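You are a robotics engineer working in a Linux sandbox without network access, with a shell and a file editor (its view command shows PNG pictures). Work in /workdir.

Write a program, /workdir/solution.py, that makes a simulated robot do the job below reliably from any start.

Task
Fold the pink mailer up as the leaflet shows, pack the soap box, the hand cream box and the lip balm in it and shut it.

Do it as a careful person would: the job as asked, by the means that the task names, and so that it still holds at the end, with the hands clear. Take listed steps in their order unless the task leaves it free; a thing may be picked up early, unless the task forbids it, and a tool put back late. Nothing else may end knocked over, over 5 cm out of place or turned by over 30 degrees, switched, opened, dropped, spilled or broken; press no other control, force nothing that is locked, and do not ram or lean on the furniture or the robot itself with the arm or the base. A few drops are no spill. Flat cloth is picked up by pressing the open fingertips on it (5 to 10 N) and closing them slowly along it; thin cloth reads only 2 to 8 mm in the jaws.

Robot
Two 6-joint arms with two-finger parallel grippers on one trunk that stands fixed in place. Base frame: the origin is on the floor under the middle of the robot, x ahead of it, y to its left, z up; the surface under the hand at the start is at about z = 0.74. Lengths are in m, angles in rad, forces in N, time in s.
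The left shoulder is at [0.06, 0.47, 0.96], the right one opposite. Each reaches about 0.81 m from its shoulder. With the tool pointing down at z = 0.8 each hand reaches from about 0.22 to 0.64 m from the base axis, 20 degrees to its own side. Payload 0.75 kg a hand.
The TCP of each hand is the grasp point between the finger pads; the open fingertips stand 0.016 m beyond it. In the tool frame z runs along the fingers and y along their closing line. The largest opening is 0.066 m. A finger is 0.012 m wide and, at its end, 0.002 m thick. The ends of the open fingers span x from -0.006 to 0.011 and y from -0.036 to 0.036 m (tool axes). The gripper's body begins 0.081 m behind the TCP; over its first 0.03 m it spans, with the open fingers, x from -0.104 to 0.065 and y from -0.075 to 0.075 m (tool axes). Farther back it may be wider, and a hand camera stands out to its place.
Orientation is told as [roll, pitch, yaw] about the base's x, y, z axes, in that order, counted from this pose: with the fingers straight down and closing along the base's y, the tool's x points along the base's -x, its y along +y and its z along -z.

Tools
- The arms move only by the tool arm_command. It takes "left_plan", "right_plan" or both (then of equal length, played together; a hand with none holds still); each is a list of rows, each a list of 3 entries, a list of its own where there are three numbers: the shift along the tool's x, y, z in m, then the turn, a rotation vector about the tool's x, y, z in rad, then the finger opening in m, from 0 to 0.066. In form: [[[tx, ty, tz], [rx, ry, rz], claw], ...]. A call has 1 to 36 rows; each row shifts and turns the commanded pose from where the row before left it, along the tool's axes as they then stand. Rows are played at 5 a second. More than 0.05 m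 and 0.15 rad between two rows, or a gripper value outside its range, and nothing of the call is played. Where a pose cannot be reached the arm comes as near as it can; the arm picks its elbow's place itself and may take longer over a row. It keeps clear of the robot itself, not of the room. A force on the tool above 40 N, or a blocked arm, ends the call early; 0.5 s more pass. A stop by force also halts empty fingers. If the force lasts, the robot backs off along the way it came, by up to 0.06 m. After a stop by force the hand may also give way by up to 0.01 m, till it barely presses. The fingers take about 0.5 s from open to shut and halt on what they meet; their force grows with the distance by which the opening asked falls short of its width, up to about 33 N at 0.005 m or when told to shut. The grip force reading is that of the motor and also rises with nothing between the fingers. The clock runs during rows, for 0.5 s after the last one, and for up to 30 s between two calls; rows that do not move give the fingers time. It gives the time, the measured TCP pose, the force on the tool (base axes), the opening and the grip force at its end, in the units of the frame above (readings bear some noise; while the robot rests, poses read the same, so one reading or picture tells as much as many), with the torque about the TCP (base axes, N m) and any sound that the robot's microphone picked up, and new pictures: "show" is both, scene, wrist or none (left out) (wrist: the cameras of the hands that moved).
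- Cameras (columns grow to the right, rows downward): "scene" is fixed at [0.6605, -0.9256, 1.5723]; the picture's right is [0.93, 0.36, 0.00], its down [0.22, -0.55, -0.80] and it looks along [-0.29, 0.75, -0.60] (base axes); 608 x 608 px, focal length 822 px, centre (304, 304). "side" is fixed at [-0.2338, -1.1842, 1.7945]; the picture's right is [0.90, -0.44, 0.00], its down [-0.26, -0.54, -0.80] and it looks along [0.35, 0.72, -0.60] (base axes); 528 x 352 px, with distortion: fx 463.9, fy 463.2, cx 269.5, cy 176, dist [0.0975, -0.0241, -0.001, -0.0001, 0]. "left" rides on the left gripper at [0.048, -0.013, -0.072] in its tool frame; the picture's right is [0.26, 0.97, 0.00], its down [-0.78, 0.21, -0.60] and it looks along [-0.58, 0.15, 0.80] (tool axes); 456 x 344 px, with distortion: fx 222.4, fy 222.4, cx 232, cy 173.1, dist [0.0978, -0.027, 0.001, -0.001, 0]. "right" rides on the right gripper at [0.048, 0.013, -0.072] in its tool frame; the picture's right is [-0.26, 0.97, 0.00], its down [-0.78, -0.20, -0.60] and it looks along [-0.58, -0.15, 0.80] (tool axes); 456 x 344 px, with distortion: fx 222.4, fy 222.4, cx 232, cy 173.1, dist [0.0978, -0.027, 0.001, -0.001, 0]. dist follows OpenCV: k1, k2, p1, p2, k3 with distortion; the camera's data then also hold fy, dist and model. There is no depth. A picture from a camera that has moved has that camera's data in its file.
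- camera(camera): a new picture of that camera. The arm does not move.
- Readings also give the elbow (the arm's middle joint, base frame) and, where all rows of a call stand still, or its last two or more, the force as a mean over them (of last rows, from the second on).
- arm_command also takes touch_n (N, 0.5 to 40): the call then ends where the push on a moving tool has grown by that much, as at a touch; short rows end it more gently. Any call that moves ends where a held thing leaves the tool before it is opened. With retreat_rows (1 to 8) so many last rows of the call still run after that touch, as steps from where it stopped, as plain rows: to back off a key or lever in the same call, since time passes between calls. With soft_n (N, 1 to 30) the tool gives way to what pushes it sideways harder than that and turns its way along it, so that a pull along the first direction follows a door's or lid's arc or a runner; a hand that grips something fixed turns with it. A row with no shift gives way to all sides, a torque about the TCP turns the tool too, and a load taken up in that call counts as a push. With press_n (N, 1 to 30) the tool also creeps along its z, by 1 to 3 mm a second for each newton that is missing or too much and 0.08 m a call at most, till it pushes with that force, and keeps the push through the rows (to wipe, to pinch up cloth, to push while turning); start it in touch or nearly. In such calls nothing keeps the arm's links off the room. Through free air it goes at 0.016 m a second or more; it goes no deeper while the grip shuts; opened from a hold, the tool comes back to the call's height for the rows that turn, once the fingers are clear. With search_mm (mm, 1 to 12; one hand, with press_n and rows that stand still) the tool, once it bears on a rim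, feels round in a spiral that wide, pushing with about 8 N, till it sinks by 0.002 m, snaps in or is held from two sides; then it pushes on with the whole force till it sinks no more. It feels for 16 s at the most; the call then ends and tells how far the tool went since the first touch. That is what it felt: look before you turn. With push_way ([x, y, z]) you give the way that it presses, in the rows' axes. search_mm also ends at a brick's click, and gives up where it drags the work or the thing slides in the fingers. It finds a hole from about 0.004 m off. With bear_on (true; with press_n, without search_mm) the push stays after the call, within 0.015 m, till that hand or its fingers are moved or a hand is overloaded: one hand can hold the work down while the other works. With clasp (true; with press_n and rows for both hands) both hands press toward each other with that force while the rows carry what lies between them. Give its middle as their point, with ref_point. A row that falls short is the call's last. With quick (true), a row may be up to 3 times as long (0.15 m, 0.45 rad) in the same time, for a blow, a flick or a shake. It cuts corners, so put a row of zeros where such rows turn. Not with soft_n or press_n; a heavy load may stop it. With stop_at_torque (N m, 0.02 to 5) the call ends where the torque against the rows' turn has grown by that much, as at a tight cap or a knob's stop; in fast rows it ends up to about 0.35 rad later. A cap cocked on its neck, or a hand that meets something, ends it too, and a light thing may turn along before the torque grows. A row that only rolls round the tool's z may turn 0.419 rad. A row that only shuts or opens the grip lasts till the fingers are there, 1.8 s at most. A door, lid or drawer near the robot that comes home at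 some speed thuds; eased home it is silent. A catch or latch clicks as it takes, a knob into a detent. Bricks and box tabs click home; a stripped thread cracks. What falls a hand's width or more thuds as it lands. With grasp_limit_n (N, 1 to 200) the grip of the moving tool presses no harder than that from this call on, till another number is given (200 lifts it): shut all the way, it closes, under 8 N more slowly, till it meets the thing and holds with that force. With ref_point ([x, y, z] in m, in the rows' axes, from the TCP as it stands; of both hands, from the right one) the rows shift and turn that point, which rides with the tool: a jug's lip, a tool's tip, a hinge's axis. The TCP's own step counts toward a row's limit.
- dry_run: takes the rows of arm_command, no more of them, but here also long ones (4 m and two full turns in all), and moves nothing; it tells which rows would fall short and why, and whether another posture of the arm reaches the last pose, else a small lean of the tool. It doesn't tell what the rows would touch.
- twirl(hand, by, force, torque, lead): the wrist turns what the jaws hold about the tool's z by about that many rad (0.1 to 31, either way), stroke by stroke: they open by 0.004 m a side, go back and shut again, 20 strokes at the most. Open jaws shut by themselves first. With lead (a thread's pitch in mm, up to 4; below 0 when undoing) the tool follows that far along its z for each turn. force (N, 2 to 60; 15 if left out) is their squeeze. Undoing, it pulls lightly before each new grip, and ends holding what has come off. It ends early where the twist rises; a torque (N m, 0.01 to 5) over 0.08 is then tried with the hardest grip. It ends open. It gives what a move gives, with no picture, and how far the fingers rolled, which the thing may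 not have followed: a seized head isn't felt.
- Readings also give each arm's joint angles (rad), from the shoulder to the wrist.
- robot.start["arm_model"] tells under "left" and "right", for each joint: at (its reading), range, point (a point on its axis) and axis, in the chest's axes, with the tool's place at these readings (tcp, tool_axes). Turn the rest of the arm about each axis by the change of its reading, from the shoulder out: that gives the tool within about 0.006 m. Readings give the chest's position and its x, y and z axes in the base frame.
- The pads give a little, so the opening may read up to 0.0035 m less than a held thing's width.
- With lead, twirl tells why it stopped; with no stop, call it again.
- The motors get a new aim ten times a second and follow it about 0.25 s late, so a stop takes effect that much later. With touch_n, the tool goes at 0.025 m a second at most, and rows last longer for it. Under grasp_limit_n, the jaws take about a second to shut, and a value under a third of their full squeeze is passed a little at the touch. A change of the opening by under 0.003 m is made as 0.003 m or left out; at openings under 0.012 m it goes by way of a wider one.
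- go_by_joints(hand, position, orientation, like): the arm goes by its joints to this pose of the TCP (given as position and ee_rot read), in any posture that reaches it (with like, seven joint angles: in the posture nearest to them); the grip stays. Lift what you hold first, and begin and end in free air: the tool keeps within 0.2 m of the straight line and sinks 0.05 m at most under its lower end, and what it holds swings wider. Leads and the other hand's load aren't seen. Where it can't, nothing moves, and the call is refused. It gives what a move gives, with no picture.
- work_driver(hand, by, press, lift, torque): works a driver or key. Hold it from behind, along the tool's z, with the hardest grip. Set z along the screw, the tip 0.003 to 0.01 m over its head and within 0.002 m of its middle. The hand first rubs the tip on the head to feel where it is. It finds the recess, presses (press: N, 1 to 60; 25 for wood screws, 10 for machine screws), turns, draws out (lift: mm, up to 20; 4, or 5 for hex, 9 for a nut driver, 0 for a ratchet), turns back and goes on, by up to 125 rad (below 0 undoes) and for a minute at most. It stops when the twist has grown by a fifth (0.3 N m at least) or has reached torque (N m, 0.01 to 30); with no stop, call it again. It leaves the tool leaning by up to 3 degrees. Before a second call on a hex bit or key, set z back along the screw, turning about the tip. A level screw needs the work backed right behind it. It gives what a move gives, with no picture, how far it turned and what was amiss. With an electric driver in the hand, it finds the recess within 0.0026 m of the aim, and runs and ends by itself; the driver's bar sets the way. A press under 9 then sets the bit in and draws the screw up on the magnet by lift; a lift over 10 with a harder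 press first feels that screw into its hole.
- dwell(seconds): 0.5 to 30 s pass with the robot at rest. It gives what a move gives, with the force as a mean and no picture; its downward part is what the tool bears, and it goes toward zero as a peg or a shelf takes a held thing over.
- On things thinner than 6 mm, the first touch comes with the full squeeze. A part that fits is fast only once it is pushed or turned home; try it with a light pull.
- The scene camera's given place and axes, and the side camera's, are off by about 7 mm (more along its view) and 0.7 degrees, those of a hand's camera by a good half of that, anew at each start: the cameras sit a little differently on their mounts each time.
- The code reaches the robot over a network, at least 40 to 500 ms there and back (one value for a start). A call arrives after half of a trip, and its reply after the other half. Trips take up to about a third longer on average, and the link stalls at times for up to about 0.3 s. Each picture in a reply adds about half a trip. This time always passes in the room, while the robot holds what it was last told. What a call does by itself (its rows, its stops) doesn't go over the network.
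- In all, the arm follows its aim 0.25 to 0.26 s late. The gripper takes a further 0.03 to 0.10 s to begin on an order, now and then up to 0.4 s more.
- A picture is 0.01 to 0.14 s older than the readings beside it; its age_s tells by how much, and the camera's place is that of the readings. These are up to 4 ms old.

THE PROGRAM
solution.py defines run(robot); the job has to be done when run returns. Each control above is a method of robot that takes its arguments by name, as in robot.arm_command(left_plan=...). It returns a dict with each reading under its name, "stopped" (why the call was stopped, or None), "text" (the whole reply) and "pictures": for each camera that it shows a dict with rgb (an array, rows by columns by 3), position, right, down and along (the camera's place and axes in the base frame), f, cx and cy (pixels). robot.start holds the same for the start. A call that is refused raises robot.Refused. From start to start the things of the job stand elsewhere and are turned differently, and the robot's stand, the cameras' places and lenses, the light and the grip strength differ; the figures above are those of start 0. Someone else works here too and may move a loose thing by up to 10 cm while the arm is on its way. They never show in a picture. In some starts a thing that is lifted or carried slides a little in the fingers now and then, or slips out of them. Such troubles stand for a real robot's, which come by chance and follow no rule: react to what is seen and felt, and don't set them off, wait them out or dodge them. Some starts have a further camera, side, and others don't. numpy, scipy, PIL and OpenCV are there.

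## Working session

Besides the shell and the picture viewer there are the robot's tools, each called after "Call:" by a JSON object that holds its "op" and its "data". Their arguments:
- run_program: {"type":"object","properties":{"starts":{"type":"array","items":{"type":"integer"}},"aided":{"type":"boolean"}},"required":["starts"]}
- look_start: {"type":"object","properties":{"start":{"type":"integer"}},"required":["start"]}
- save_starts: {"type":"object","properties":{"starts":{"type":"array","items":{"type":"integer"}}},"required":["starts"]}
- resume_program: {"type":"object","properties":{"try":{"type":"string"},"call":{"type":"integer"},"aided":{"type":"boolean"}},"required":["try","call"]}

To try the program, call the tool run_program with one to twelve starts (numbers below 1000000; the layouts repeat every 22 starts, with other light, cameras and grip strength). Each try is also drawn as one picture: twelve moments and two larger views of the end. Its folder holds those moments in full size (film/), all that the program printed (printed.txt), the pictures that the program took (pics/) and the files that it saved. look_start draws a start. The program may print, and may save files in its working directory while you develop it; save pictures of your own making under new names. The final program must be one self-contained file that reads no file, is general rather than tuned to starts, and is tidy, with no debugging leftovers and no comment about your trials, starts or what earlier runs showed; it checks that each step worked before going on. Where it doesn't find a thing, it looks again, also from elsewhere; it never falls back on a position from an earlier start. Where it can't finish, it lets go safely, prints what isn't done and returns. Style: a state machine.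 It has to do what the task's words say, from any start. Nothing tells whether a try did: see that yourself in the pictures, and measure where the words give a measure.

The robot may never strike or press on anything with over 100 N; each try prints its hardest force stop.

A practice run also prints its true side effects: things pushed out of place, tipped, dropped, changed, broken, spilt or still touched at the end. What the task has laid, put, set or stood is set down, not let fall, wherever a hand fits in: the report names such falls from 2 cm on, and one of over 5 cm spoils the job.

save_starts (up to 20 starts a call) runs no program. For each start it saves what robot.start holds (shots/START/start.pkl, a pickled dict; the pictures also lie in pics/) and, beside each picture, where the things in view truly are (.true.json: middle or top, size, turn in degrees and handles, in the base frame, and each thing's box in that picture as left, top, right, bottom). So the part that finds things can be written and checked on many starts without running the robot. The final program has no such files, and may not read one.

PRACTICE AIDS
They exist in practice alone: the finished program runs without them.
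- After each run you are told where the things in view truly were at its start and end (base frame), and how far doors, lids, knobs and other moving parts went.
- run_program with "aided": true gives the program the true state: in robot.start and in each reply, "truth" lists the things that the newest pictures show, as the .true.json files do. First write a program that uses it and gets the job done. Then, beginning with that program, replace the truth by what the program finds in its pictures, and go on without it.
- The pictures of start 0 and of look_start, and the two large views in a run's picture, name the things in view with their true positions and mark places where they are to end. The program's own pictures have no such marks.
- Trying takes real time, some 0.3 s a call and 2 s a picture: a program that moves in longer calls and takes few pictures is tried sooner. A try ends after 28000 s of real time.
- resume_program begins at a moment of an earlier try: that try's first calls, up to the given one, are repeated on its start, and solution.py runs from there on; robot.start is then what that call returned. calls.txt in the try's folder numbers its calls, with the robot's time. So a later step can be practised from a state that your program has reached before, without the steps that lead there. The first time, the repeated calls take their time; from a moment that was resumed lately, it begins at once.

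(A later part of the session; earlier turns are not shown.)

```bash
cd /workdir && cat src/a_head.py src/b_model.py src/d_arm.py
```

```text
"""Folds the pink mailer as its leaflet shows, packs the soap, the hand cream and the lip balm in it, and shuts it.

The job is a state machine (Job.states): each state does one step and then looks whether it worked. A model of the
mailer, with an angle for each crease, is fitted to the pictures, and all moves are planned on that model. The arms
are soft and read a little wrong, so their errors are measured against the flat blank first, and forces are exerted
by leading the command beyond the touch.
"""
import re
from collections import Counter
from contextlib import suppress
from functools import partial
from itertools import islice, product
from typing import Callable, NamedTuple

import cv2
import numpy as np
from scipy import ndimage
from scipy.optimize import least_squares
from scipy.spatial import KDTree
from scipy.spatial.transform import Rotation

TABLE = 0.74
SHOULDER = (0.06, 0.47)
SIDE = {'left': 1, 'right': -1}
DOWN = np.diag([-1.0, 1.0, -1.0])


def vec(*values):
    return np.array(values, float)


def unit(a):
    return np.asarray(a, float) / np.linalg.norm(a)


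def turn(rotvec):
    return cv2.Rodrigues(np.asarray(rotvec, float))[0]


def rotvec_of(matrix):
    return Rotation.from_matrix(matrix).as_rotvec()


def rx(degrees):
    return turn(vec(np.radians(degrees), 0, 0))


def ry(degrees):
    return turn(vec(0, np.radians(degrees), 0))


def rz(degrees):
    return turn(vec(0, 0, np.radians(degrees)))
# ---------------------------------------------------------------- shapes
# Mailer frame: origin on the table under the middle of the base, u toward the
# lid, v to the left, w up. Outlines and places in this frame are in mm.

CARD = 3.0
HALF_DEPTH, HALF_WIDTH, HEIGHT = 56.5, 98.3, 63.0


class Plate:
    """A prism: its outline, points along the rims of both faces with the rims' directions, and points all over it (m)."""

    def __init__(self, outline, thickness):
        self.outline = np.array([(u, v, 0) for u, v in outline]) / 1000
        self.half = vec(0, 0, thickness / 2000)
        points, ways = [], []
        for a, b in zip(self.outline, np.roll(self.outline, -1, axis=0)):
            count = max(1, round(np.linalg.norm(b - a) / 0.004))
            points += [a + (b - a) * (i + 0.5) / count for i in range(count)]
            ways += [unit(b - a)] * count
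        self.rim, self.ways = np.vstack([points + self.half, points - self.half]), np.vstack([ways, ways])
        contour = self.outline[:, :2].astype(np.float32)
        u, v = (np.arange(low + 0.003, high, 0.012) for low, high in zip(contour.min(0), contour.max(0)))
        self.face = np.array([(a, b, 0) for a in u for b in v if cv2.pointPolygonTest(contour, (a, b), False) > 0])


def mirrored(half):
    return half + [(u, -v) for u, v in half[::-1]]


def make_panels():
    """name: (parent, point on the hinge, hinge axis, plate), all on the flat blank"""
    panels = {
        'base': (None, (0, 0), (1, 0), mirrored([(-56.5, 98.3), (56.5, 98.3)])),
        'front': ('base', (-56.5, 0), (0, 1), mirrored([(-109, 3), (-112, 8), (-119, 10), (-119, 95), (-56.5, 95)])),
        'back': ('base', (56.5, 0), (0, -1), mirrored([(56.5, 95), (119.4, 95)])),
        'lid': ('back', (119.4, 0), (0, -1), mirrored([(119.4, 87.5), (229.1, 87.5)])),
        'tuck': ('lid', (229.1, 0), (0, -1), mirrored([(229.1, 86), (266, 86), (273, 84.6), (279, 80.7),
                                                      (283, 75), (284.5, 68)])),
    }
    ear = [(60, 95), (60, 142), (63, 145), (103, 145), (116, 122), (118, 95)]
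    sides = {
        'front ear': ('front', 95, [(-u, v) for u, v in ear]),
        'back ear': ('back', 95, ear),
        'outer': ('base', 98.3, [(-56.5, 98.3), (-56.5, 161.3), (56.5, 161.3), (56.5, 98.3)]),
        'top': ('{} outer', 161.3, [(-53, 161.3), (-53, 168.3), (53, 168.3), (53, 161.3)]),
        'inner': ('{} top', 168.3, [(-53, 168.3), (-50.5, 229), (-39, 229), (-38, 232), (-22, 232), (-21, 229),
                                    (21, 229), (22, 232), (38, 232), (39, 229), (50.5, 229), (53, 168.3)]),
        'wing': ('lid', 87.5, [(121, 87.5), (123, 98), (131, 111), (145, 124), (170, 140), (199, 141), (220, 87.5)]),
    }
    for hand, s in SIDE.items():
        for name, (parent, v0, outline) in sides.items():
            panels[f'{hand} {name}'] = (parent.format(hand), (0, s * v0), (s, 0), [(u, s * v) for u, v in outline])
    return {name: (parent, vec(*point, 0) / 1000, vec(*axis, 0), Plate(outline, CARD))
            for name, (parent, point, axis, outline) in panels.items()}


PANELS = make_panels()


class Mailer:
    """Where the mailer lies (x, y in m, yaw in degrees) and how far each crease is folded (degrees)."""
    name = 'mailer'

    def __init__(self, x, y, yaw, folds=None):
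        self.x, self.y, self.yaw = x, y, yaw
        self.folds = dict.fromkeys(PANELS, 0.0) | (folds or {})
        self.origin, self.axes = vec(x, y, TABLE), rz(yaw)

    def moved(self, x, y, yaw):
        return Mailer(self.x + x, self.y + y, self.yaw + yaw, self.folds)

    def folded(self, folds):
        return Mailer(self.x, self.y, self.yaw, self.folds | folds)

    def point(self, u, v, w):
        return self.origin + self.axes @ vec(u, v, w) / 1000

    def local(self, point):
        return (point - self.origin) @ self.axes * 1000

    def frames(self):
        """For each panel (R, t), which carry its place on the flat blank into the base frame."""
        out = {'base': (self.axes, self.point(0, 0, CARD / 2))}
        for name, (parent, point, axis, _) in PANELS.items():
            if parent:
                R, t = out[parent]
                fold = turn(axis * np.radians(self.folds[name]))
                out[name] = R @ fold, t + R @ (point - fold @ point)
        return out

    def plates(self):
        return [(PANELS[name][3], R, t) for name, (R, t) in self.frames().items()]


def oblong(length, width):
    return mirrored([(-length / 2, width / 2), (length / 2, width / 2)])


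SHAPES = {'soap box': Plate(oblong(68, 44), 17), 'hand cream box': Plate(oblong(95, 28), 17),
          'lip balm': Plate([(21 * np.cos(a), 21 * np.sin(a)) for a in np.radians(range(0, 360, 15))], 16)}


class Item(NamedTuple):
    """One of the things to pack; its first axis runs along its length."""
    name: str
    centre: np.ndarray
    axes: np.ndarray

    @classmethod
    def lying(cls, name, x, y, yaw, floor=0.0):
        return cls(name, vec(x, y, TABLE + floor + SHAPES[name].half[2]), rz(yaw))

    @property
    def round(self):
        return len(SHAPES[self.name].outline) > 4

    @property
    def width(self):
        return np.ptp(SHAPES[self.name].outline[:, 1])

    @property
    def yaw(self):
        return np.degrees(np.arctan2(self.axes[1, 0], self.axes[0, 0]))

    def plates(self):
        return [(SHAPES[self.name], self.axes, self.centre)]


def rim_points(thing):
    return np.vstack([plate.rim @ R.T + t for plate, R, t in thing.plates()])


def face_points(thing):
    return np.vstack([plate.face @ R.T + t for plate, R, t in thing.plates()])
# ---------------------------------------------------------------- the arms

OPEN = 0.066
FINGERTIP = vec(0.004, 0, 0.016)
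JOINTS = [0, 1, 3, 4, 5, 6]
STIFFNESS = vec(90, 230, 250, 45, 85, 15)
# Boxes in the tool's frame (mm): rail, camera, bracket and wrist; then a finger's sections (x range, thickness, z range).
BODY = [(-32, 25, 0, 75, -95, -66), (25, 65, 0, 35, -110, -60), (-104, -32, 0, 22, -130, -92), (-35, 35, 0, 35, -230, -95)]
FINGER = [(-7, 12, 7, 2, 16), (-14, 15, 12, -12, 2), (-21, 19, 18, -27, -12), (-28, 22, 24, -66, -27)]


def tool_axes(toward_wrist, closing):
    """The tool's axes, from the direction of the wrist as seen from the fingertips and the rough closing line."""
    z = -unit(toward_wrist)
    x = unit(np.cross(closing, z))
    return np.column_stack([x, np.cross(z, x), z])


class Aim(NamedTuple):
    """A true pose of a hand, told by a fingertip: that on the tool's +y or -y side, or (0) the point between them.

    push is the force (N, base axes) that the fingertip is to exert there.
    """
    point: np.ndarray
    axes: np.ndarray
    gap: float
    finger: int = 0
    push: np.ndarray = vec(0, 0, 0)

    @property
    def tcp(self):
        return self.point - self.axes @ (FINGERTIP + (0, self.finger * self.gap / 2, 0))

    def told_by(self, finger):
        return self._replace(point=self.point + self.axes[:, 1] * (finger - self.finger) * self.gap / 2, finger=finger)

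    def shifted(self, shift):
        return self._replace(point=self.point + shift)

    def drawn_back(self, distance):
        return self.shifted(-distance * self.axes[:, 2])

    def relaxed(self):
        return self._replace(push=vec(0, 0, 0))

    def toward(self, other, share):
        start = self.told_by(other.finger)
        return Aim(start.point + (other.point - start.point) * share,
                   turn(rotvec_of(other.axes @ start.axes.T) * share) @ start.axes,
                   start.gap + (other.gap - start.gap) * share, other.finger,
                   start.push + (other.push - start.push) * share)

    def clearance(self, points):
        """How far (m) the gripper with its cameras and the wrist stand from the nearest of the points."""
        fingers = [(x0, x1, self.gap * 500, self.gap * 500 + thick, z0, z1) for x0, x1, thick, z0, z1 in FINGER]
        boxes = np.array(BODY + fingers).reshape(-1, 3, 2) / 1000
        near = (points[np.linalg.norm(points - self.tcp, axis=1) < 0.28] - self.tcp) @ self.axes
        near[:, 1] = np.abs(near[:, 1])
        beyond = np.maximum(boxes[:, None, :, 0] - near, near - boxes[:, None, :, 1])
        return np.linalg.norm(np.maximum(beyond, 0), axis=2).min(initial=0.1)


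class Arm:
    """One arm: its kinematics, the errors of its readings, and the lead that makes up for its joints' friction."""

    def __init__(self, hand, start):
        self.hand, self.side = hand, SIDE[hand]
        model = start['arm_model'][hand]
        chest, frame = np.array(start['chest position']), np.array(start['chest axes'])
        self.rest = np.array(model['at'])[JOINTS]
        self.limits = np.array(model['range'])[JOINTS].T
        self.pivots = chest + np.array(model['point'])[JOINTS] @ frame
        self.hinges = np.array([unit(axis) for axis in np.array(model['axis'])[JOINTS] @ frame])
        self.rest_tcp = chest + np.array(model['tcp']) @ frame
        self.rest_axes = Rotation.from_matrix((np.array(model['tool_axes']) @ frame).T).as_matrix()
        self.offsets, self.calibrated, self.mount = np.zeros(6), np.zeros(6), np.zeros(6)
        self.band, self.sag = np.radians([0.3, 0.6, 0.5, 0.35, 0.3, 0.4]), np.zeros(6)
        self.note(start)
        self.sent = self.joints
        self.halt(self.gap)

    def note(self, reply):
        self.joints = np.array(reply[f'{self.hand}_joint angles'])[JOINTS]
        self.gap = float(np.clip(reply[f'{self.hand}_finger_gap'], 0, OPEN))
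        self.force = np.array(reply[f'{self.hand}_wrist_force'])

    def halt(self, gap):
        """Takes the pose that is read for the one that is wanted."""
        self.wanted = self.joints.copy()
        self.drift, self.trim, self.load = np.zeros(6), np.zeros(6), np.zeros(6)
        self.aim = self.where()._replace(gap=gap)

    def set_offsets(self, offsets):
        """Takes new errors for the joints' readings; the hand stays where it is."""
        self.offsets = offsets
        self.aim = self.pose_at(self.wanted, self.aim.gap).told_by(self.aim.finger)._replace(push=self.aim.push)

    def forward(self, joints):
        """The TCP's place and axes, and their Jacobian."""
        R, t, hinges, pivots = np.eye(3), np.zeros(3), [], []
        for hinge, pivot, angle in zip(self.hinges, self.pivots, joints - self.rest):
            hinges.append(R @ hinge)
            pivots.append(R @ pivot + t)
            step = turn(hinges[-1] * angle)
            R, t = step @ R, step @ (t - pivots[-1]) + pivots[-1]
        tcp = R @ self.rest_tcp + t
        return tcp, R @ self.rest_axes, np.hstack([np.cross(hinges, tcp - np.array(pivots)), hinges]).T

    def inverse(self, aim, joints):
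        """The readings, near the given ones, at which the hand truly stands at the aim, or as near as it comes."""
        low, high = self.limits + vec(0.05, -0.05)[:, None]
        low[2] = 0.3
        for _ in range(12):
            tcp, axes, jacobian = self.forward(joints + self.offsets)
            scale = vec(1, 1, 1, 0.1, 0.1, 0.1)
            miss, jacobian = np.r_[aim.tcp - tcp, rotvec_of(aim.axes @ axes.T)] * scale, jacobian * scale[:, None]
            if np.linalg.norm(miss) < 1e-4:
                break
            step = np.linalg.solve(jacobian.T @ jacobian + 2e-5 * np.eye(6), jacobian.T @ miss)
            if joints[2] + step[2] < low[2]:
                jacobian[:, 2] = 0
                step = np.linalg.solve(jacobian.T @ jacobian + 2e-4 * np.eye(6), jacobian.T @ miss)
            joints = np.clip(joints + step, low, high)
        return joints

    def pose_at(self, joints, gap):
        tcp, axes, _ = self.forward(joints + self.offsets)
        return Aim(tcp + axes @ FINGERTIP, axes, gap)

    def miss(self, aim, joints):
        """How far (m) the hand stands from the aim at these readings; a turn counts as its arc at 0.1 m."""
        pose = self.pose_at(joints, aim.gap)
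        return np.linalg.norm(pose.tcp - aim.tcp) + 0.1 * np.linalg.norm(rotvec_of(pose.axes @ aim.axes.T))

    def posture(self, aim):
        """The readings that reach the aim with the wrist bent the usual way."""
        found = []
        for roll in 0, -2, 2:
            joints = np.r_[self.rest[:5], roll]
            start = self.pose_at(joints, aim.gap)
            for share in np.linspace(0.2, 1, 5):
                joints = self.inverse(start.toward(aim, share), joints)
            if joints[4] < 0:
                joints[3:] = joints[3] - np.copysign(np.pi, joints[3]), -joints[4], joints[5] - np.copysign(np.pi, joints[5])
                joints = self.inverse(aim, joints)
            found.append(joints)
            if self.miss(aim, joints) < 0.001:
                break
        return min(found, key=lambda joints: self.miss(aim, joints))

    def reaches(self, aim):
        """Whether the hand gets to the aim with play to spare in its joints."""
        joints = self.posture(aim)
        return self.miss(aim, joints) < 0.001 and joints[2] > 0.5 and joints[4] > 0.25 and abs(joints[5]) < 2.9

    def route(self, aims):
        """Fills in aims between the given ones where the hand has to turn far, so that its wrist can follow."""
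        last, joints, out = self.aim, self.wanted, []
        for aim in aims:
            goal = self.posture(aim)
            count = int(np.abs(goal - joints)[3:].max() / 0.4) + 1
            for share in np.linspace(0, 1, count + 1)[1:-1]:
                out.append(last.told_by(0).toward(aim.told_by(0), share)._replace(
                    axes=self.forward(joints + (goal - joints) * share + self.offsets)[1]))
            out.append(aim)
            last, joints = aim, goal
        return out

    def where(self, finger=0):
        """Where the hand truly is."""
        return self.pose_at(self.joints, self.gap).told_by(finger)

    def lag(self):
        """From the hand to its aim."""
        return self.aim.tcp - self.where().tcp

    def command(self, aim):
        """Carries the command on to the aim; gives the joint angles and the opening to ask for."""
        joints = self.inverse(aim, self.wanted)
        load = self.forward(joints)[2].T @ np.r_[aim.push, np.cross(aim.point - aim.tcp, aim.push)] / STIFFNESS
        self.drift = np.clip(self.drift + (joints + load - self.wanted - self.load) / np.radians(0.15), -1, 1)
        self.trim *= np.exp(-np.abs(joints - self.wanted) / 0.05)
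        self.aim, self.wanted, self.load = aim, joints, load
        return joints + load + self.sag + self.band * self.drift + self.trim, float(np.clip(aim.gap, 0, OPEN))

    def row(self, joints):
        """The shift and the turn from the last command to these joint angles."""
        before, axes, _ = self.forward(self.sent)
        after, new_axes, _ = self.forward(joints)
        return (after - before) @ axes, rotvec_of(axes.T @ new_axes)

    def learn_friction(self):
        """After a move through free air: how far the joints trail."""
        miss = np.clip(self.wanted + self.trim - self.joints, -0.01, 0.01) * (np.abs(self.drift) > 0.99)
        self.sag += 0.1 * miss
        self.band = np.clip(self.band + 0.15 * miss * self.drift, 0.002, 0.03)

    def correct(self):
        """Sets the next row to take up what is left between the hand and its aim."""
        miss = self.wanted - self.joints
        way = np.where(np.abs(miss) > np.radians(0.06), np.sign(miss), 0)
        self.trim += np.where(way * self.drift > 0.99, miss, 0)
        self.drift = np.where(way != 0, way, self.drift)


class Mishap(Exception):
    """A step did not go as planned."""


class Hands:
    """Moves the two arms along straight lines between aims."""

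    def __init__(self, robot):
        self.robot = robot
        self.left, self.right = Arm('left', robot.start), Arm('right', robot.start)
        self.reply = robot.start
        self.clicks = 0
        self.loaded = None      # the arm that holds an item

    def other(self, arm):
        return self.right if arm is self.left else self.left

    def note(self, reply):
        self.reply = reply
        self.clicks += reply['text'].count('click')
        self.left.note(reply)
        self.right.note(reply)

    @staticmethod
    def add_rows(rows, commands):
        """Adds the row, or as many as its length needs, that takes each arm to its command; with each, its start and end."""
        steps = [arm.row(joints) for arm, (joints, _) in commands.items()]
        count = 1 + int(max(max(np.linalg.norm(shift) / 0.045, np.linalg.norm(turned) / 0.135) for shift, turned in steps))
        for arm, (joints, gap) in commands.items():
            for between in np.linspace(arm.sent, joints, count + 1)[1:]:
                shift, turned = arm.row(between)
                rows[arm].append(([shift.tolist(), turned.tolist(), gap], arm.sent, between))
                arm.sent = between

    def play(self, paths, step=0.03, rest=0, **options):
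        """Takes each arm through its aims, side by side, by at most step (m) a row; rest rows stand still.

        The move goes on if card slips out from between the fingers, or if an aim is only just out of reach.
        """
        stages = [dict(zip(paths, aims)) for aims in zip(*paths.values())]
        rows, beginnings = {arm: [] for arm in paths}, []
        for stage in stages:
            beginnings.append(len(next(iter(rows.values()))))
            starts = {arm: arm.aim.told_by(aim.finger) for arm, aim in stage.items()}
            count = int(np.ceil(max(max(np.linalg.norm(aim.point - starts[arm].point) / step,
                                        np.linalg.norm(aim.tcp - starts[arm].tcp) / 0.033,
                                        np.linalg.norm(aim.push - starts[arm].push) / 6,
                                        np.linalg.norm(rotvec_of(aim.axes.T @ starts[arm].axes)) / 0.1, 1)
                                    for arm, aim in stage.items()) - 1e-6))
            for i in range(1, count + 1):
                self.add_rows(rows, {arm: arm.command(starts[arm].toward(aim, i / count)) for arm, aim in stage.items()})
        for arm, plan in rows.items():
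            plan += [([[0, 0, 0], [0, 0, 0], plan[-1][0][2]], arm.sent, arm.sent)] * rest
        length = len(next(iter(rows.values())))
        for first in range(0, length, 36):
            plans = {f'{arm.hand}_plan': [row for row, _, _ in plan[first:first + 36]] for arm, plan in rows.items()}
            now = {name: value for name, value in options.items() if name != 'show' or first + 36 >= length}
            self.note(self.robot.arm_command(**plans, **now))
            stop, short = self.reply['stopped'], re.search(r'(\w+) hand out of reach.*?short by ([\d.]+) m', self.reply['text'])
            if not stop and not short:
                continue
            number = re.search(r'row (\d+)', stop or short[0])
            row = min(first + (int(number[1]) if number else 36), length) - 1
            stage = np.searchsorted(beginnings, row, side='right') - 1
            if stop:
                idle = {arm: [arm.aim] * len(stages) for arm in (self.left, self.right) if arm not in paths}
                for arm in self.left, self.right:
                    arm.sent = arm.joints
                    arm.halt(arm.aim.gap if arm in idle else arm.gap if arm.gap > 0.004 else 0)
                if 'left the tool' not in stop:
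                    raise Mishap(stop)
                if self.loaded:
                    self.loaded = None
                    raise Mishap('an item slipped out of the fingers')
                return self.play({arm: aims[stage:] for arm, aims in (paths | idle).items()}, step, rest, **options)
            for arm, plan in rows.items():
                (shift, _, gap), before, after = plan[row]
                arm.sent = after + (before - after) * min(1, (arm.hand == short[1]) * float(short[2]) / (np.linalg.norm(shift) + 1e-6))
                arm.halt(gap)
            if any(np.linalg.norm(arm.aim.tcp - aim.tcp) > 0.02 for arm, aim in stages[stage].items()):
                raise Mishap('a hand cannot get there')
            if stages[stage + 1:]:
                self.play({arm: aims[stage + 1:] for arm, aims in paths.items()}, step, rest, **options)
            return

    def go(self, arm, *aims, **options):
        self.play({arm: aims}, **options)

    def travel(self, arm, *aims, **options):
        """A move that ends in free air."""
        self.go(arm, *arm.route(aims), **options)
        arm.learn_friction()

    def travel_both(self, aims):
        routes = {arm: arm.route([aim]) for arm, aim in aims.items()}
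        length = max(map(len, routes.values()))
        self.play({arm: route + route[-1:] * (length - len(route)) for arm, route in routes.items()})

    def settle(self, arm, tolerance=0.002):
        """Brings a hand in free air to within the tolerance of its aim."""
        force = arm.force
        for _ in range(4):
            if np.linalg.norm(arm.lag()) < tolerance or np.linalg.norm(arm.force - force) > 10 or np.linalg.norm(arm.force) > 18:
                break
            arm.correct()
            self.go(arm, arm.aim)

    def wait(self, seconds):
        self.note(self.robot.dwell(seconds=seconds))
```

```bash
cd /workdir && cat src/e_eyes.py src/f_bench.py src/i_job.py
```

```text
# ---------------------------------------------------------------- looking

PLAY = np.radians([0.15, 0.2, 0.2, 0.7, 0.5, 0.5])


class Eyes:
    """Takes pictures and keeps the cameras' true poses."""

    def __init__(self, robot, hands):
        self.robot, self.hands = robot, hands
        self.room = {name: None for name in ('scene', 'side') if name in robot.start['pictures']}
        self.in_tool = {}
        for arm in hands.left, hands.right:
            tcp, axes, _ = arm.forward(arm.joints)
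            position, camera = View(robot.start['pictures'][arm.hand]).given
            self.in_tool[arm] = (position - tcp) @ axes, axes.T @ camera

    def from_room(self):
        views = []
        for name, pose in self.room.items():
            views.append(View(self.robot.camera(camera=name)['pictures'][name]))
            views[-1].name, views[-1].arm, views[-1].pose = name, None, pose or views[-1].given
        return views

    def from_hand(self, arm):
        reply = self.robot.camera(camera=arm.hand)
        view = View(reply['pictures'][arm.hand])
        tcp, axes, _ = arm.forward(arm.joints)
        view.name, view.arm, view.joints, view.gap = arm.hand, arm, arm.joints, arm.gap
        view.in_tool = (view.given[0] - tcp) @ axes, axes.T @ view.given[1]
        view.pose = self.hand_camera(view, arm.offsets)
        return view

    @staticmethod
    def hand_camera(view, offsets):
        tcp, axes, _ = view.arm.forward(view.joints + offsets)
        position, turned = nudged(view.in_tool, view.arm.mount)
        return tcp + axes @ position, axes @ turned

    def calibrate(self, views, blank):
        """Measures the errors of arms and cameras against the flat blank. Gives the blank's place, or None."""
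        arms = self.hands.left, self.hands.right
        for arm in arms:
            mount = fit_mount([view for view in views if view.arm is arm])
            if mount is None:
                return None
            arm.mount = mount
        measured = []
        for view in views:
            rough = self.hand_camera(view, view.arm.offsets) if view.arm else view.given
            sigmas = [0.012] * 3 + [0.05 if view.arm else 0.015] * 3
            reaches = (40, 30, 24, 16, 10, 6, 4, 3) if view.arm else (20, 14, 10, 6, 4, 3)
            fit = refine([view], lambda p: (blank, [nudged(rough, p)]), sigmas, reaches)
            if fit.share > 0.6 and fit.agree > 60:
                if view.arm:
                    tcp, _, jacobian = view.arm.forward(view.joints)
                    jacobian[:3] += np.cross(jacobian[3:].T, rough[0] - tcp).T
                    spread = (jacobian * PLAY ** 2) @ jacobian.T + np.diag([0.0007] * 3 + [0.002] * 3) ** 2
                else:
                    spread = np.diag([0.008] * 3 + [0.012] * 3) ** 2
                whiten = np.linalg.inv(np.linalg.cholesky(fit.covariance + spread))
                measured.append((view, nudged(rough, fit.values), whiten))
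        if any(sum(view.arm is arm for view, _, _ in measured) < 3 for arm in arms):
            return None

        def carried(pose, change):
            return blank.origin + vec(*change[:2], 0) + rz(change[2]) @ (pose[0] - blank.origin), rz(change[2]) @ pose[1]

        def residuals(x):
            offsets = dict(zip(arms, (x[3:9], x[9:15])))
            out = [x[3:] / np.radians(2)]
            for view, pose, whiten in measured:
                model = self.hand_camera(view, offsets[view.arm]) if view.arm else view.given
                seen = carried(pose, x)
                out.append(whiten @ np.r_[model[0] - seen[0], rotvec_of(model[1] @ seen[1].T)])
            for arm in arms:
                joints = np.mean([view.joints for view in views if view.arm is arm], axis=0)
                out.append(arm.forward(joints)[2][:3] @ offsets[arm] / 0.006)
            return np.concatenate(out)

        x = least_squares(residuals, np.zeros(15), loss='soft_l1', f_scale=2, x_scale='jac').x
        for arm, offsets in zip(arms, (x[3:9], x[9:15])):
            arm.calibrated = offsets
            arm.set_offsets(offsets)
        self.room.update({view.name: carried(pose, x) for view, pose, _ in measured if not view.arm})
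        return blank.moved(*x[:3])

    def track(self, views, mailer, slack, folds):
        """Fits the mailer's place (known within slack, m) and the named folds (each known within a range of degrees)."""
        folds = folds or {}
        first = 3 + len(folds)
        for name, (low, high) in folds.items():
            if high - low > 30:
                guesses = [mailer.folded({name: angle}) for angle in np.arange(low, high + 1, 6.0)]
                mailer = max(guesses, key=lambda guess: overlap(views, guess) - abs(guess.folds[name] - mailer.folds[name]))

        def state_of(p):
            changes = p[first:].reshape(-1, 6)
            poses = [self.hand_camera(view, view.arm.calibrated + change) if view.arm else nudged(view.pose, change)
                     for view, change in zip(views, changes)]
            return mailer.moved(*p[:3]).folded({name: mailer.folds[name] + d for name, d in zip(folds, p[3:])}), poses

        sigmas = [slack, slack, slack * 400] + [min(10, (high - low) / 2) for low, high in folds.values()]
        for view in views:
            sigmas += list(PLAY) if view.arm else [0.001] * 6 if self.room[view.name] else [0.008] * 6
        fit = refine(views, state_of, sigmas, (30, 22, 16, 10, 6, 4, 3))
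        return state_of(fit.values)[0], fit

    def adopt(self, views, fit):
        """Takes over what a fit of track says about the errors of the arms in their present postures."""
        for view, change in zip(views, fit.values[-6 * len(views):].reshape(-1, 6)):
            if view.arm and fit.share > 0.6:
                view.arm.set_offsets(view.arm.calibrated + change)
                view.pose = self.hand_camera(view, view.arm.offsets)
# ---------------------------------------------------------------- moves that all steps share

WORK_X, WORK_Y = 0.402, 0.02
PLATFORM = np.array([(0.18, y, z) for y in np.arange(-0.6, 0.6, 0.02) for z in (0.79, 0.81, 0.83)])


class Bench:
    """What the robot knows of the table, and its basic moves. Places, directions and forces are told in the mailer's frame."""

    def __init__(self, robot):
        self.robot = robot
        self.hands = Hands(robot)
        self.eyes = Eyes(robot, self.hands)
        self.arms = self.left, self.right = self.hands.left, self.hands.right
        self.mailer = None
        self.far = None     # how far ahead the blank reached: the leaflet's stand may begin just beyond
        self.items, self.clutter = {}, np.zeros((0, 3))
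        self.attempt = 0    # how often the present step has been tried before

    def note_folds(self, folds):
        self.mailer = self.mailer.folded(folds)

    def at(self, place, wrist, closing, gap=OPEN, finger=0, push=(0, 0, 0)):
        return Aim(self.mailer.point(*place), self.mailer.axes @ tool_axes(wrist, closing), gap, finger, self.mailer.axes @ push)

    def on(self, panel, folds, place, wrist, closing, gap, finger=0, push=(0, 0, 0)):
        """An aim that rides on a panel; its place and directions are told on the flat blank, from the card's middle plane."""
        R, t = self.mailer.folded(folds).frames()[panel]
        return Aim(R @ place / 1000 + t, R @ tool_axes(wrist, closing), gap, finger, self.mailer.axes @ push)

    def against(self, panel, folds, place, wrist, closing, gap, finger=0, force=0, off=0):
        """An aim with a fingertip on a panel's outer face (place on the flat blank), which pushes square to it."""
        R, t = self.mailer.folded(folds).frames()[panel]
        return Aim(R @ vec(*place, -CARD / 2 - off) / 1000 + t, self.mailer.axes @ tool_axes(wrist, closing), gap, finger, R[:, 2] * force)

    def beside(self, aim, u, v, w):
        return aim.shifted(self.mailer.axes @ vec(u, v, w) / 1000)

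    @staticmethod
    def parked(arm):
        return Aim(vec(0.32, 0.3 * arm.side, 0.98), DOWN, OPEN)

    def obstacles(self, but=None):
        things = [self.mailer] + [item for name, item in self.items.items() if name != but]
        points = np.vstack([self.clutter, PLATFORM, face_points(self.mailer)] + [rim_points(thing)[::3] for thing in things])
        return points[points[:, 2] > TABLE + 0.008]

    def move_clear(self, arm, goal, rises, but=None, **options):
        """Takes the lowest of the clear ways up, across and down to the goal."""
        start, obstacles, ways = arm.aim.relaxed(), self.obstacles(but), []
        turning_place = vec(0.33, 0.27 * arm.side, 0)
        for rise, detour in product(rises, (False, True)):
            height = max(start.point[2], goal.point[2], TABLE + rise)
            stops = [start] + [start._replace(point=turning_place), goal._replace(point=turning_place)] * detour + [goal]
            aims = arm.route([aim._replace(point=vec(*aim.point[:2], height)) for aim in stops] + [goal])
            room = min(a.toward(b, share).clearance(obstacles) for a, b in zip(aims[:-2], aims[1:]) for share in (0.25, 0.5, 0.75, 1))
            ways.append((room, aims))
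            if room > 0.02:
                break
        self.hands.travel(arm, *max(ways, key=lambda way: way[0])[1], **options)

    def bear(self, arm, force):
        """Aims at where the fingertip has got to, so that it presses down with just that force."""
        arm.trim = np.zeros(6)
        self.hands.go(arm, arm.aim._replace(point=arm.where(arm.aim.finger).point, push=vec(0, 0, -force)))

    def insist(self, arm, ways, limit=22):
        """Leads the aim on, along those of the mailer's axes that are marked, until the hand has got to where it was sent."""
        goal = arm.aim.tcp
        for _ in range(4):
            miss = self.mailer.axes @ ((goal - arm.where().tcp) @ self.mailer.axes * ways)
            if np.linalg.norm(miss) < 0.003 or np.linalg.norm(arm.force) > limit:
                break
            self.hands.go(arm, arm.aim.shifted(miss * min(0.8, 0.008 / np.linalg.norm(miss))), step=0.004)

    def land(self, arm, aim, force):
        """Lowers a fingertip onto the surface at the aim and presses on it."""
        self.hands.travel(arm, self.beside(aim, 0, 0, 8), step=0.02)
        self.hands.settle(arm)
        for depth in range(1, 14, 2):
            self.hands.go(arm, self.beside(aim, 0, 0, -depth), step=0.004)
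            if arm.lag()[2] < -0.0032:
                break
        else:
            raise Mishap('a fingertip found nothing to press on')
        log('   land', depth, arm.lag() * 1000, arm.force)
        self.bear(arm, force)
        log('   borne', force, arm.lag() * 1000, arm.force)
        if force > 12 and arm.lag()[2] > 0.003 and arm.force[2] < force / 2:
            raise Mishap('a fingertip slid off the card')

    def hold(self, arm, u, v, wrist, closing, force):
        """Holds the card down on the table with the tips of the shut fingers."""
        aim = self.at((u, v, CARD), wrist, closing, 0)
        self.hands.travel(arm, self.beside(arm.aim, 0, 0, 40), self.beside(aim, 0, 0, 50))
        self.land(arm, aim, force)

    def let_go(self, arm, height):
        self.hands.go(arm, arm.aim.relaxed(), self.beside(arm.aim.relaxed(), 0, 0, height), step=0.015)

    def pinch(self, aims):
        """Shuts the fingers on the card."""
        self.hands.play({arm: [aim._replace(gap=0)] for arm, aim in aims.items()}, rest=3, grasp_limit_n=200)
        st(self, 'pinched', *aims)
        if any(not 0.0008 < arm.gap < 0.008 for arm in aims):
            raise Mishap('the fingers missed the card')

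    def withdraw(self, arm, gap, distance):
        """Lets go, and backs out along the fingers."""
        free = arm.where()._replace(gap=arm.aim.gap)
        self.hands.go(arm, free, free._replace(gap=gap), rest=2)
        self.hands.go(arm, arm.aim.drawn_back(distance))

    def viewpoint(self, arm, target, toward_camera, distance):
        """The aim at which a hand's camera looks at the target (base frame), with the fingers hanging below it."""
        along = -unit(toward_camera)
        down = unit(vec(0, 0, -1) + along * along[2])
        position, axes = self.eyes.in_tool[arm]
        tool = np.column_stack([np.cross(-down, along), -down, along]) @ axes.T
        return Aim(target - along * distance + tool @ (FINGERTIP - position), tool, OPEN)

    def look(self, arms, slack, folds=None, shapes=()):
        """Measures the mailer's place, known within slack (m), and the named folds, each known within a range. Gives the views.

        shapes are sets of folds of which the likeliest is taken to begin with.
        """
        views = self.eyes.from_room() + [self.eyes.from_hand(arm) for arm in arms]
        mailer = self.mailer
        for _ in range(2 if shapes else 1):
            mailer = max((mailer.folded(shape) for shape in shapes), key=partial(overlap, views), default=mailer)
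            mailer, fit = self.eyes.track(views, mailer, slack, folds)
        if fit.share < 0.62 and len(arms) == 2:
            others = [self.eyes.track(views, guess, 0.015, folds) for guess in search_mailer(views, self.mailer)]
            mailer, fit = max([(mailer, fit)] + others, key=lambda found: found[1].agree)
        seen(self, mailer, fit, views)
        if fit.share < 0.45:
            raise Mishap('the mailer is not seen where it was')
        self.eyes.adopt(views, fit)
        self.mailer = mailer
        return views

    def look_from(self, arm, slack, folds=None, slope=1.1):
        self.hands.travel(arm, self.viewpoint(arm, self.mailer.point(20, 60 * arm.side, 30), self.mailer.axes @ (-0.3, arm.side, slope), 0.28))
        self.look([arm], slack, folds)

    def look_around(self, folds=None, slack=0.01, shapes=(), from_front=False):
        ahead, aside = (-0.6, 0.42) if from_front else ((-0.3, -0.5, -0.15)[self.attempt % 3], 1)
        height = 100 if self.mailer.folds['right top'] > 80 else 30
        for arm in self.arms:
            self.hands.travel(arm, self.viewpoint(arm, self.mailer.point(20, 0, height), (ahead, aside * arm.side, 1.1), 0.33))
        return self.look(self.arms, slack, folds, shapes)

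    def survey(self):
        """Finds the flat blank, and measures the errors of the arms and cameras against it."""
        for arm in self.arms:
            self.hands.travel(arm, self.parked(arm))
        views = self.eyes.from_room()
        if self.attempt == 0:
            blank = search_blank(views + [View(picture) for picture in self.robot.start['pictures'].values()])
        else:
            for arm in self.arms:
                self.hands.travel(arm, self.viewpoint(arm, vec(0.3 + 0.03 * self.attempt, 0, TABLE), (0, 0.6 * arm.side, 1), 0.4))
            blank = search_blank(views + [self.eyes.from_hand(arm) for arm in self.arms])
            self.hands.travel_both({arm: self.parked(arm) for arm in self.arms})
        if blank is None:
            raise Mishap('the mailer is not in sight')
        self.far = min(self.far or 1, rim_points(blank)[:, 0].max())
        for arm in self.arms:
            s = arm.side
            for (x, y, z), wrist, closing in (((30, 150, 170), (0.4, 0.1, 1), (0, 1, 0)), ((-20, 90, 130), (0.1, 0.6, 1), (0, 1, 0)),
                                              ((0, 90, 150), (-0.3, 0.1, 1), (s, 0, 0)), ((60, 170, 170), (0.1, 0.2, 1), (s, 0, 0))):
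                self.hands.travel(arm, Aim(blank.origin + vec(x, s * y, z) / 1000, tool_axes(vec(1, s, 1) * wrist, closing), OPEN))
                views.append(self.eyes.from_hand(arm))
            self.hands.travel(arm, self.parked(arm))
        if shifted_between(views[0], self.eyes.from_room()[0], blank):
            raise Mishap('the mailer was moved while it was measured')
        self.mailer = self.eyes.calibrate(views, blank)
# ---------------------------------------------------------------- the job, as a state machine

TRIES = 5


class State(NamedTuple):
    act: Callable       # does the step
    check: Callable     # looks, and tells whether the step is done
    then: str           # the next state if it is
    otherwise: str = '' # and if it is not: this one again, unless another is named


class Job(Packing):
    def __init__(self, robot):
        super().__init__(robot)
        self.state, self.tries = 'find the mailer', Counter()

    @property
    def troubles(self):
        return Mishap, self.robot.Refused, np.linalg.LinAlgError

    def states(self):
        left, right = self.arms
        lid = {'lid': (-20, 10), 'left wing': (0, 30)}

        def stand(folds, least):
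            return partial(self.folds_stand, folds, least)

        def ears(arm):
            names = [f'{arm.hand} {wall} ear' for wall in ('front', 'back')]
            return stand({'front': (65, 95), 'back': (60, 90)} | dict.fromkeys(names, (-18, 102)), dict.fromkeys(names, 62))

        def flap(arm):
            return stand({f'{arm.hand} outer': (0, 45)}, {f'{arm.hand} outer': 9})

        return {
            'find the mailer': State(self.survey, lambda: self.mailer is not None, 'find the things to pack'),
            'find the things to pack': State(self.scan, lambda: len(self.items) == len(SHAPES), 'make room'),
            'make room': State(self.make_room, self.room_made, 'lay the blank straight', 'find the things to pack'),
            'lay the blank straight': State(self.lay_straight, lambda: abs(self.mailer.yaw) < 6, "lift the lid's wing"),
            "lift the lid's wing": State(self.lift_wing_if_flat, stand({'left wing': (0, 50)}, {'left wing': 12}), 'raise the back wall'),
            'raise the back wall': State(self.raise_back, stand({'back': (0, 70), 'lid': (-10, 10), 'left wing': (0, 40)}, {'back': 30}),
                                         'fold the back wall', "lift the lid's wing"),
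            'fold the back wall': State(self.fold_back, stand({'back': (20, 92)} | lid, {'back': 64}), 'fold the front wall'),
            'fold the front wall': State(self.fold_front, stand({'front': (0, 96), 'back': (62, 90), 'left front ear': (-25, 5),
                                                                 'right front ear': (-25, 5)} | lid, {'front': 72}), 'fold the left ears'),
            'fold the left ears': State(partial(self.fold_ears, left), ears(left), 'fold the right ears'),
            'fold the right ears': State(partial(self.fold_ears, right), ears(right), 'lift the right side'),
            'lift the right side': State(partial(self.lift_flap, right), flap(right), 'lift the left side'),
            'lift the left side': State(partial(self.lift_flap, left), flap(left), 'lock the left wall'),
            'lock the left wall': State(partial(self.fold_wall, left), partial(self.wall_stands, left), 'lock the right wall'),
            'lock the right wall': State(partial(self.fold_wall, right), partial(self.wall_stands, right), 'press the walls home'),
            'press the walls home': State(self.seat_walls, partial(self.wall_stands, right), 'pack the soap box', 'lock the right wall'),
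            'pack the soap box': State(partial(self.pack, 'soap box'), partial(self.is_packed, 'soap box'), 'pack the hand cream box'),
            'pack the hand cream box': State(partial(self.pack, 'hand cream box'), partial(self.is_packed, 'hand cream box'), 'pack the lip balm'),
            'pack the lip balm': State(partial(self.pack, 'lip balm'), partial(self.is_packed, 'lip balm'), "fold the lid's wings in"),
            "fold the lid's wings in": State(self.fold_wings_if_out, self.wings_are_in, 'shut the lid'),
            'shut the lid': State(self.shut_lid, self.lid_is_shut, 'done', "fold the lid's wings in"),
        }

    def folds_stand(self, folds, least):
        self.look_around(folds)
        return all(self.mailer.folds[name] >= angle for name, angle in least.items())

    def make_room(self):
        for name in sorted(self.in_the_way(), key=lambda name: self.room_from_folding(self.items[name])):
            self.move_aside(name)

    def room_made(self):
        return len(self.items) == len(SHAPES) and (self.attempt >= 2 or not self.in_the_way())

    def lay_straight(self):
        self.look_around()
        self.slide_to(self.flat_place())

    def lift_wing_if_flat(self):
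        if self.mailer.folds['left wing'] < 12:
            self.slide_to(self.flat_place())
            self.lift_wing()

    def wall_stands(self, arm):
        """A wall that is not locked springs open. One that stands without having clicked is pressed once more before it counts."""
        names = [f'{arm.hand} {part}' for part in WALL]
        sprung = [(outer, top, inner) for outer in range(10, 81, 10) for top, inner in ((0, 0), (32, 12), (56, 8), (44, 62))]
        self.look_around({'back': (62, 92), 'lid': (-15, 5), names[0]: (80, 100)}, shapes=[dict(zip(names, folds)) for folds in sprung + [(90, 90, 90)]])
        if self.mailer.folds[names[0]] < 80:
            self.locked.discard(arm)
        elif arm in self.locked or self.attempt and self.mailer.folds[names[2]] > 80:
            self.note_locked(arm)
        return arm in self.locked

    def is_packed(self, name):
        views = self.look_around({'lid': (-15, 5), 'left wing': (0, 20), 'right wing': (-5, 10)})
        if seen_in_box(views, name, self.mailer):
            self.packed.add(name)
        return name in self.packed

    def wings_are_in(self):
        self.look_around({'lid': (-12, 90), 'left wing': (0, 90), 'right wing': (0, 90)}, from_front=True)
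        return not self.wings_out()

    def wings_out(self):
        lid, wing = self.mailer.folds['lid'], min(self.mailer.folds[f'{hand} wing'] for hand in SIDE)
        return lid < 24 or wing < (72 if lid < 62 else 35)

    def fold_wings_if_out(self):
        if self.wings_out():
            self.fold_wings()

    def lid_is_shut(self):
        self.look_around({'lid': (20, 92), 'tuck': (-6, 108)})
        if self.mailer.folds['lid'] > 75:
            self.look_from(self.left, 0.003, {'lid': (75, 95)}, slope=0.55)
        return self.mailer.folds['lid'] > 85 and self.mailer.folds['tuck'] > 75

    def back_off(self):
        """Sets down what is held, lets go of the card and draws both hands clear."""
        loaded = self.hands.loaded
        if loaded and loaded.gap > 0.01:
            with suppress(*self.troubles):
                self.hands.go(loaded, loaded.aim._replace(point=vec(*loaded.aim.point[:2], TABLE + 0.003)), step=0.01, touch_n=8)
        self.hands.loaded = None
        for arm in sorted(self.arms, key=lambda arm: -arm.aim.push[2]):
            near = np.vstack([face_points(self.mailer), self.obstacles()]) if self.mailer else PLATFORM
            with suppress(*self.troubles):
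                if arm.where().clearance(near) < 0.03 or arm.where().point[2] < TABLE + 0.08:
                    self.withdraw(arm, arm.gap + 0.012 * (arm.gap > 0.0008), 0.09)
            with suppress(*self.troubles):
                if self.mailer:
                    self.move_clear(arm, self.parked(arm), (0.12, 0.25))

    def guarded(self, action):
        """Gives the action's result; after a mishap it backs off instead."""
        try:
            return action()
        except self.troubles as trouble:
            print(f'{self.state}: {trouble}')
            log('MISHAP', trouble)
            self.back_off()
            return None

    def run(self):
        states = self.states()
        while self.state != 'done' and self.tries[self.state] < TRIES:
            save(self)
            state, self.attempt = states[self.state], self.tries[self.state]
            self.tries[self.state] += 1
            self.guarded(state.act)
            self.state = state.then if self.guarded(state.check) else state.otherwise or self.state
        self.back_off()
        if self.state != 'done':
            print('Not done:', ', '.join(list(states)[list(states).index(self.state):]))


def run(robot):
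    Job(robot).run()
```

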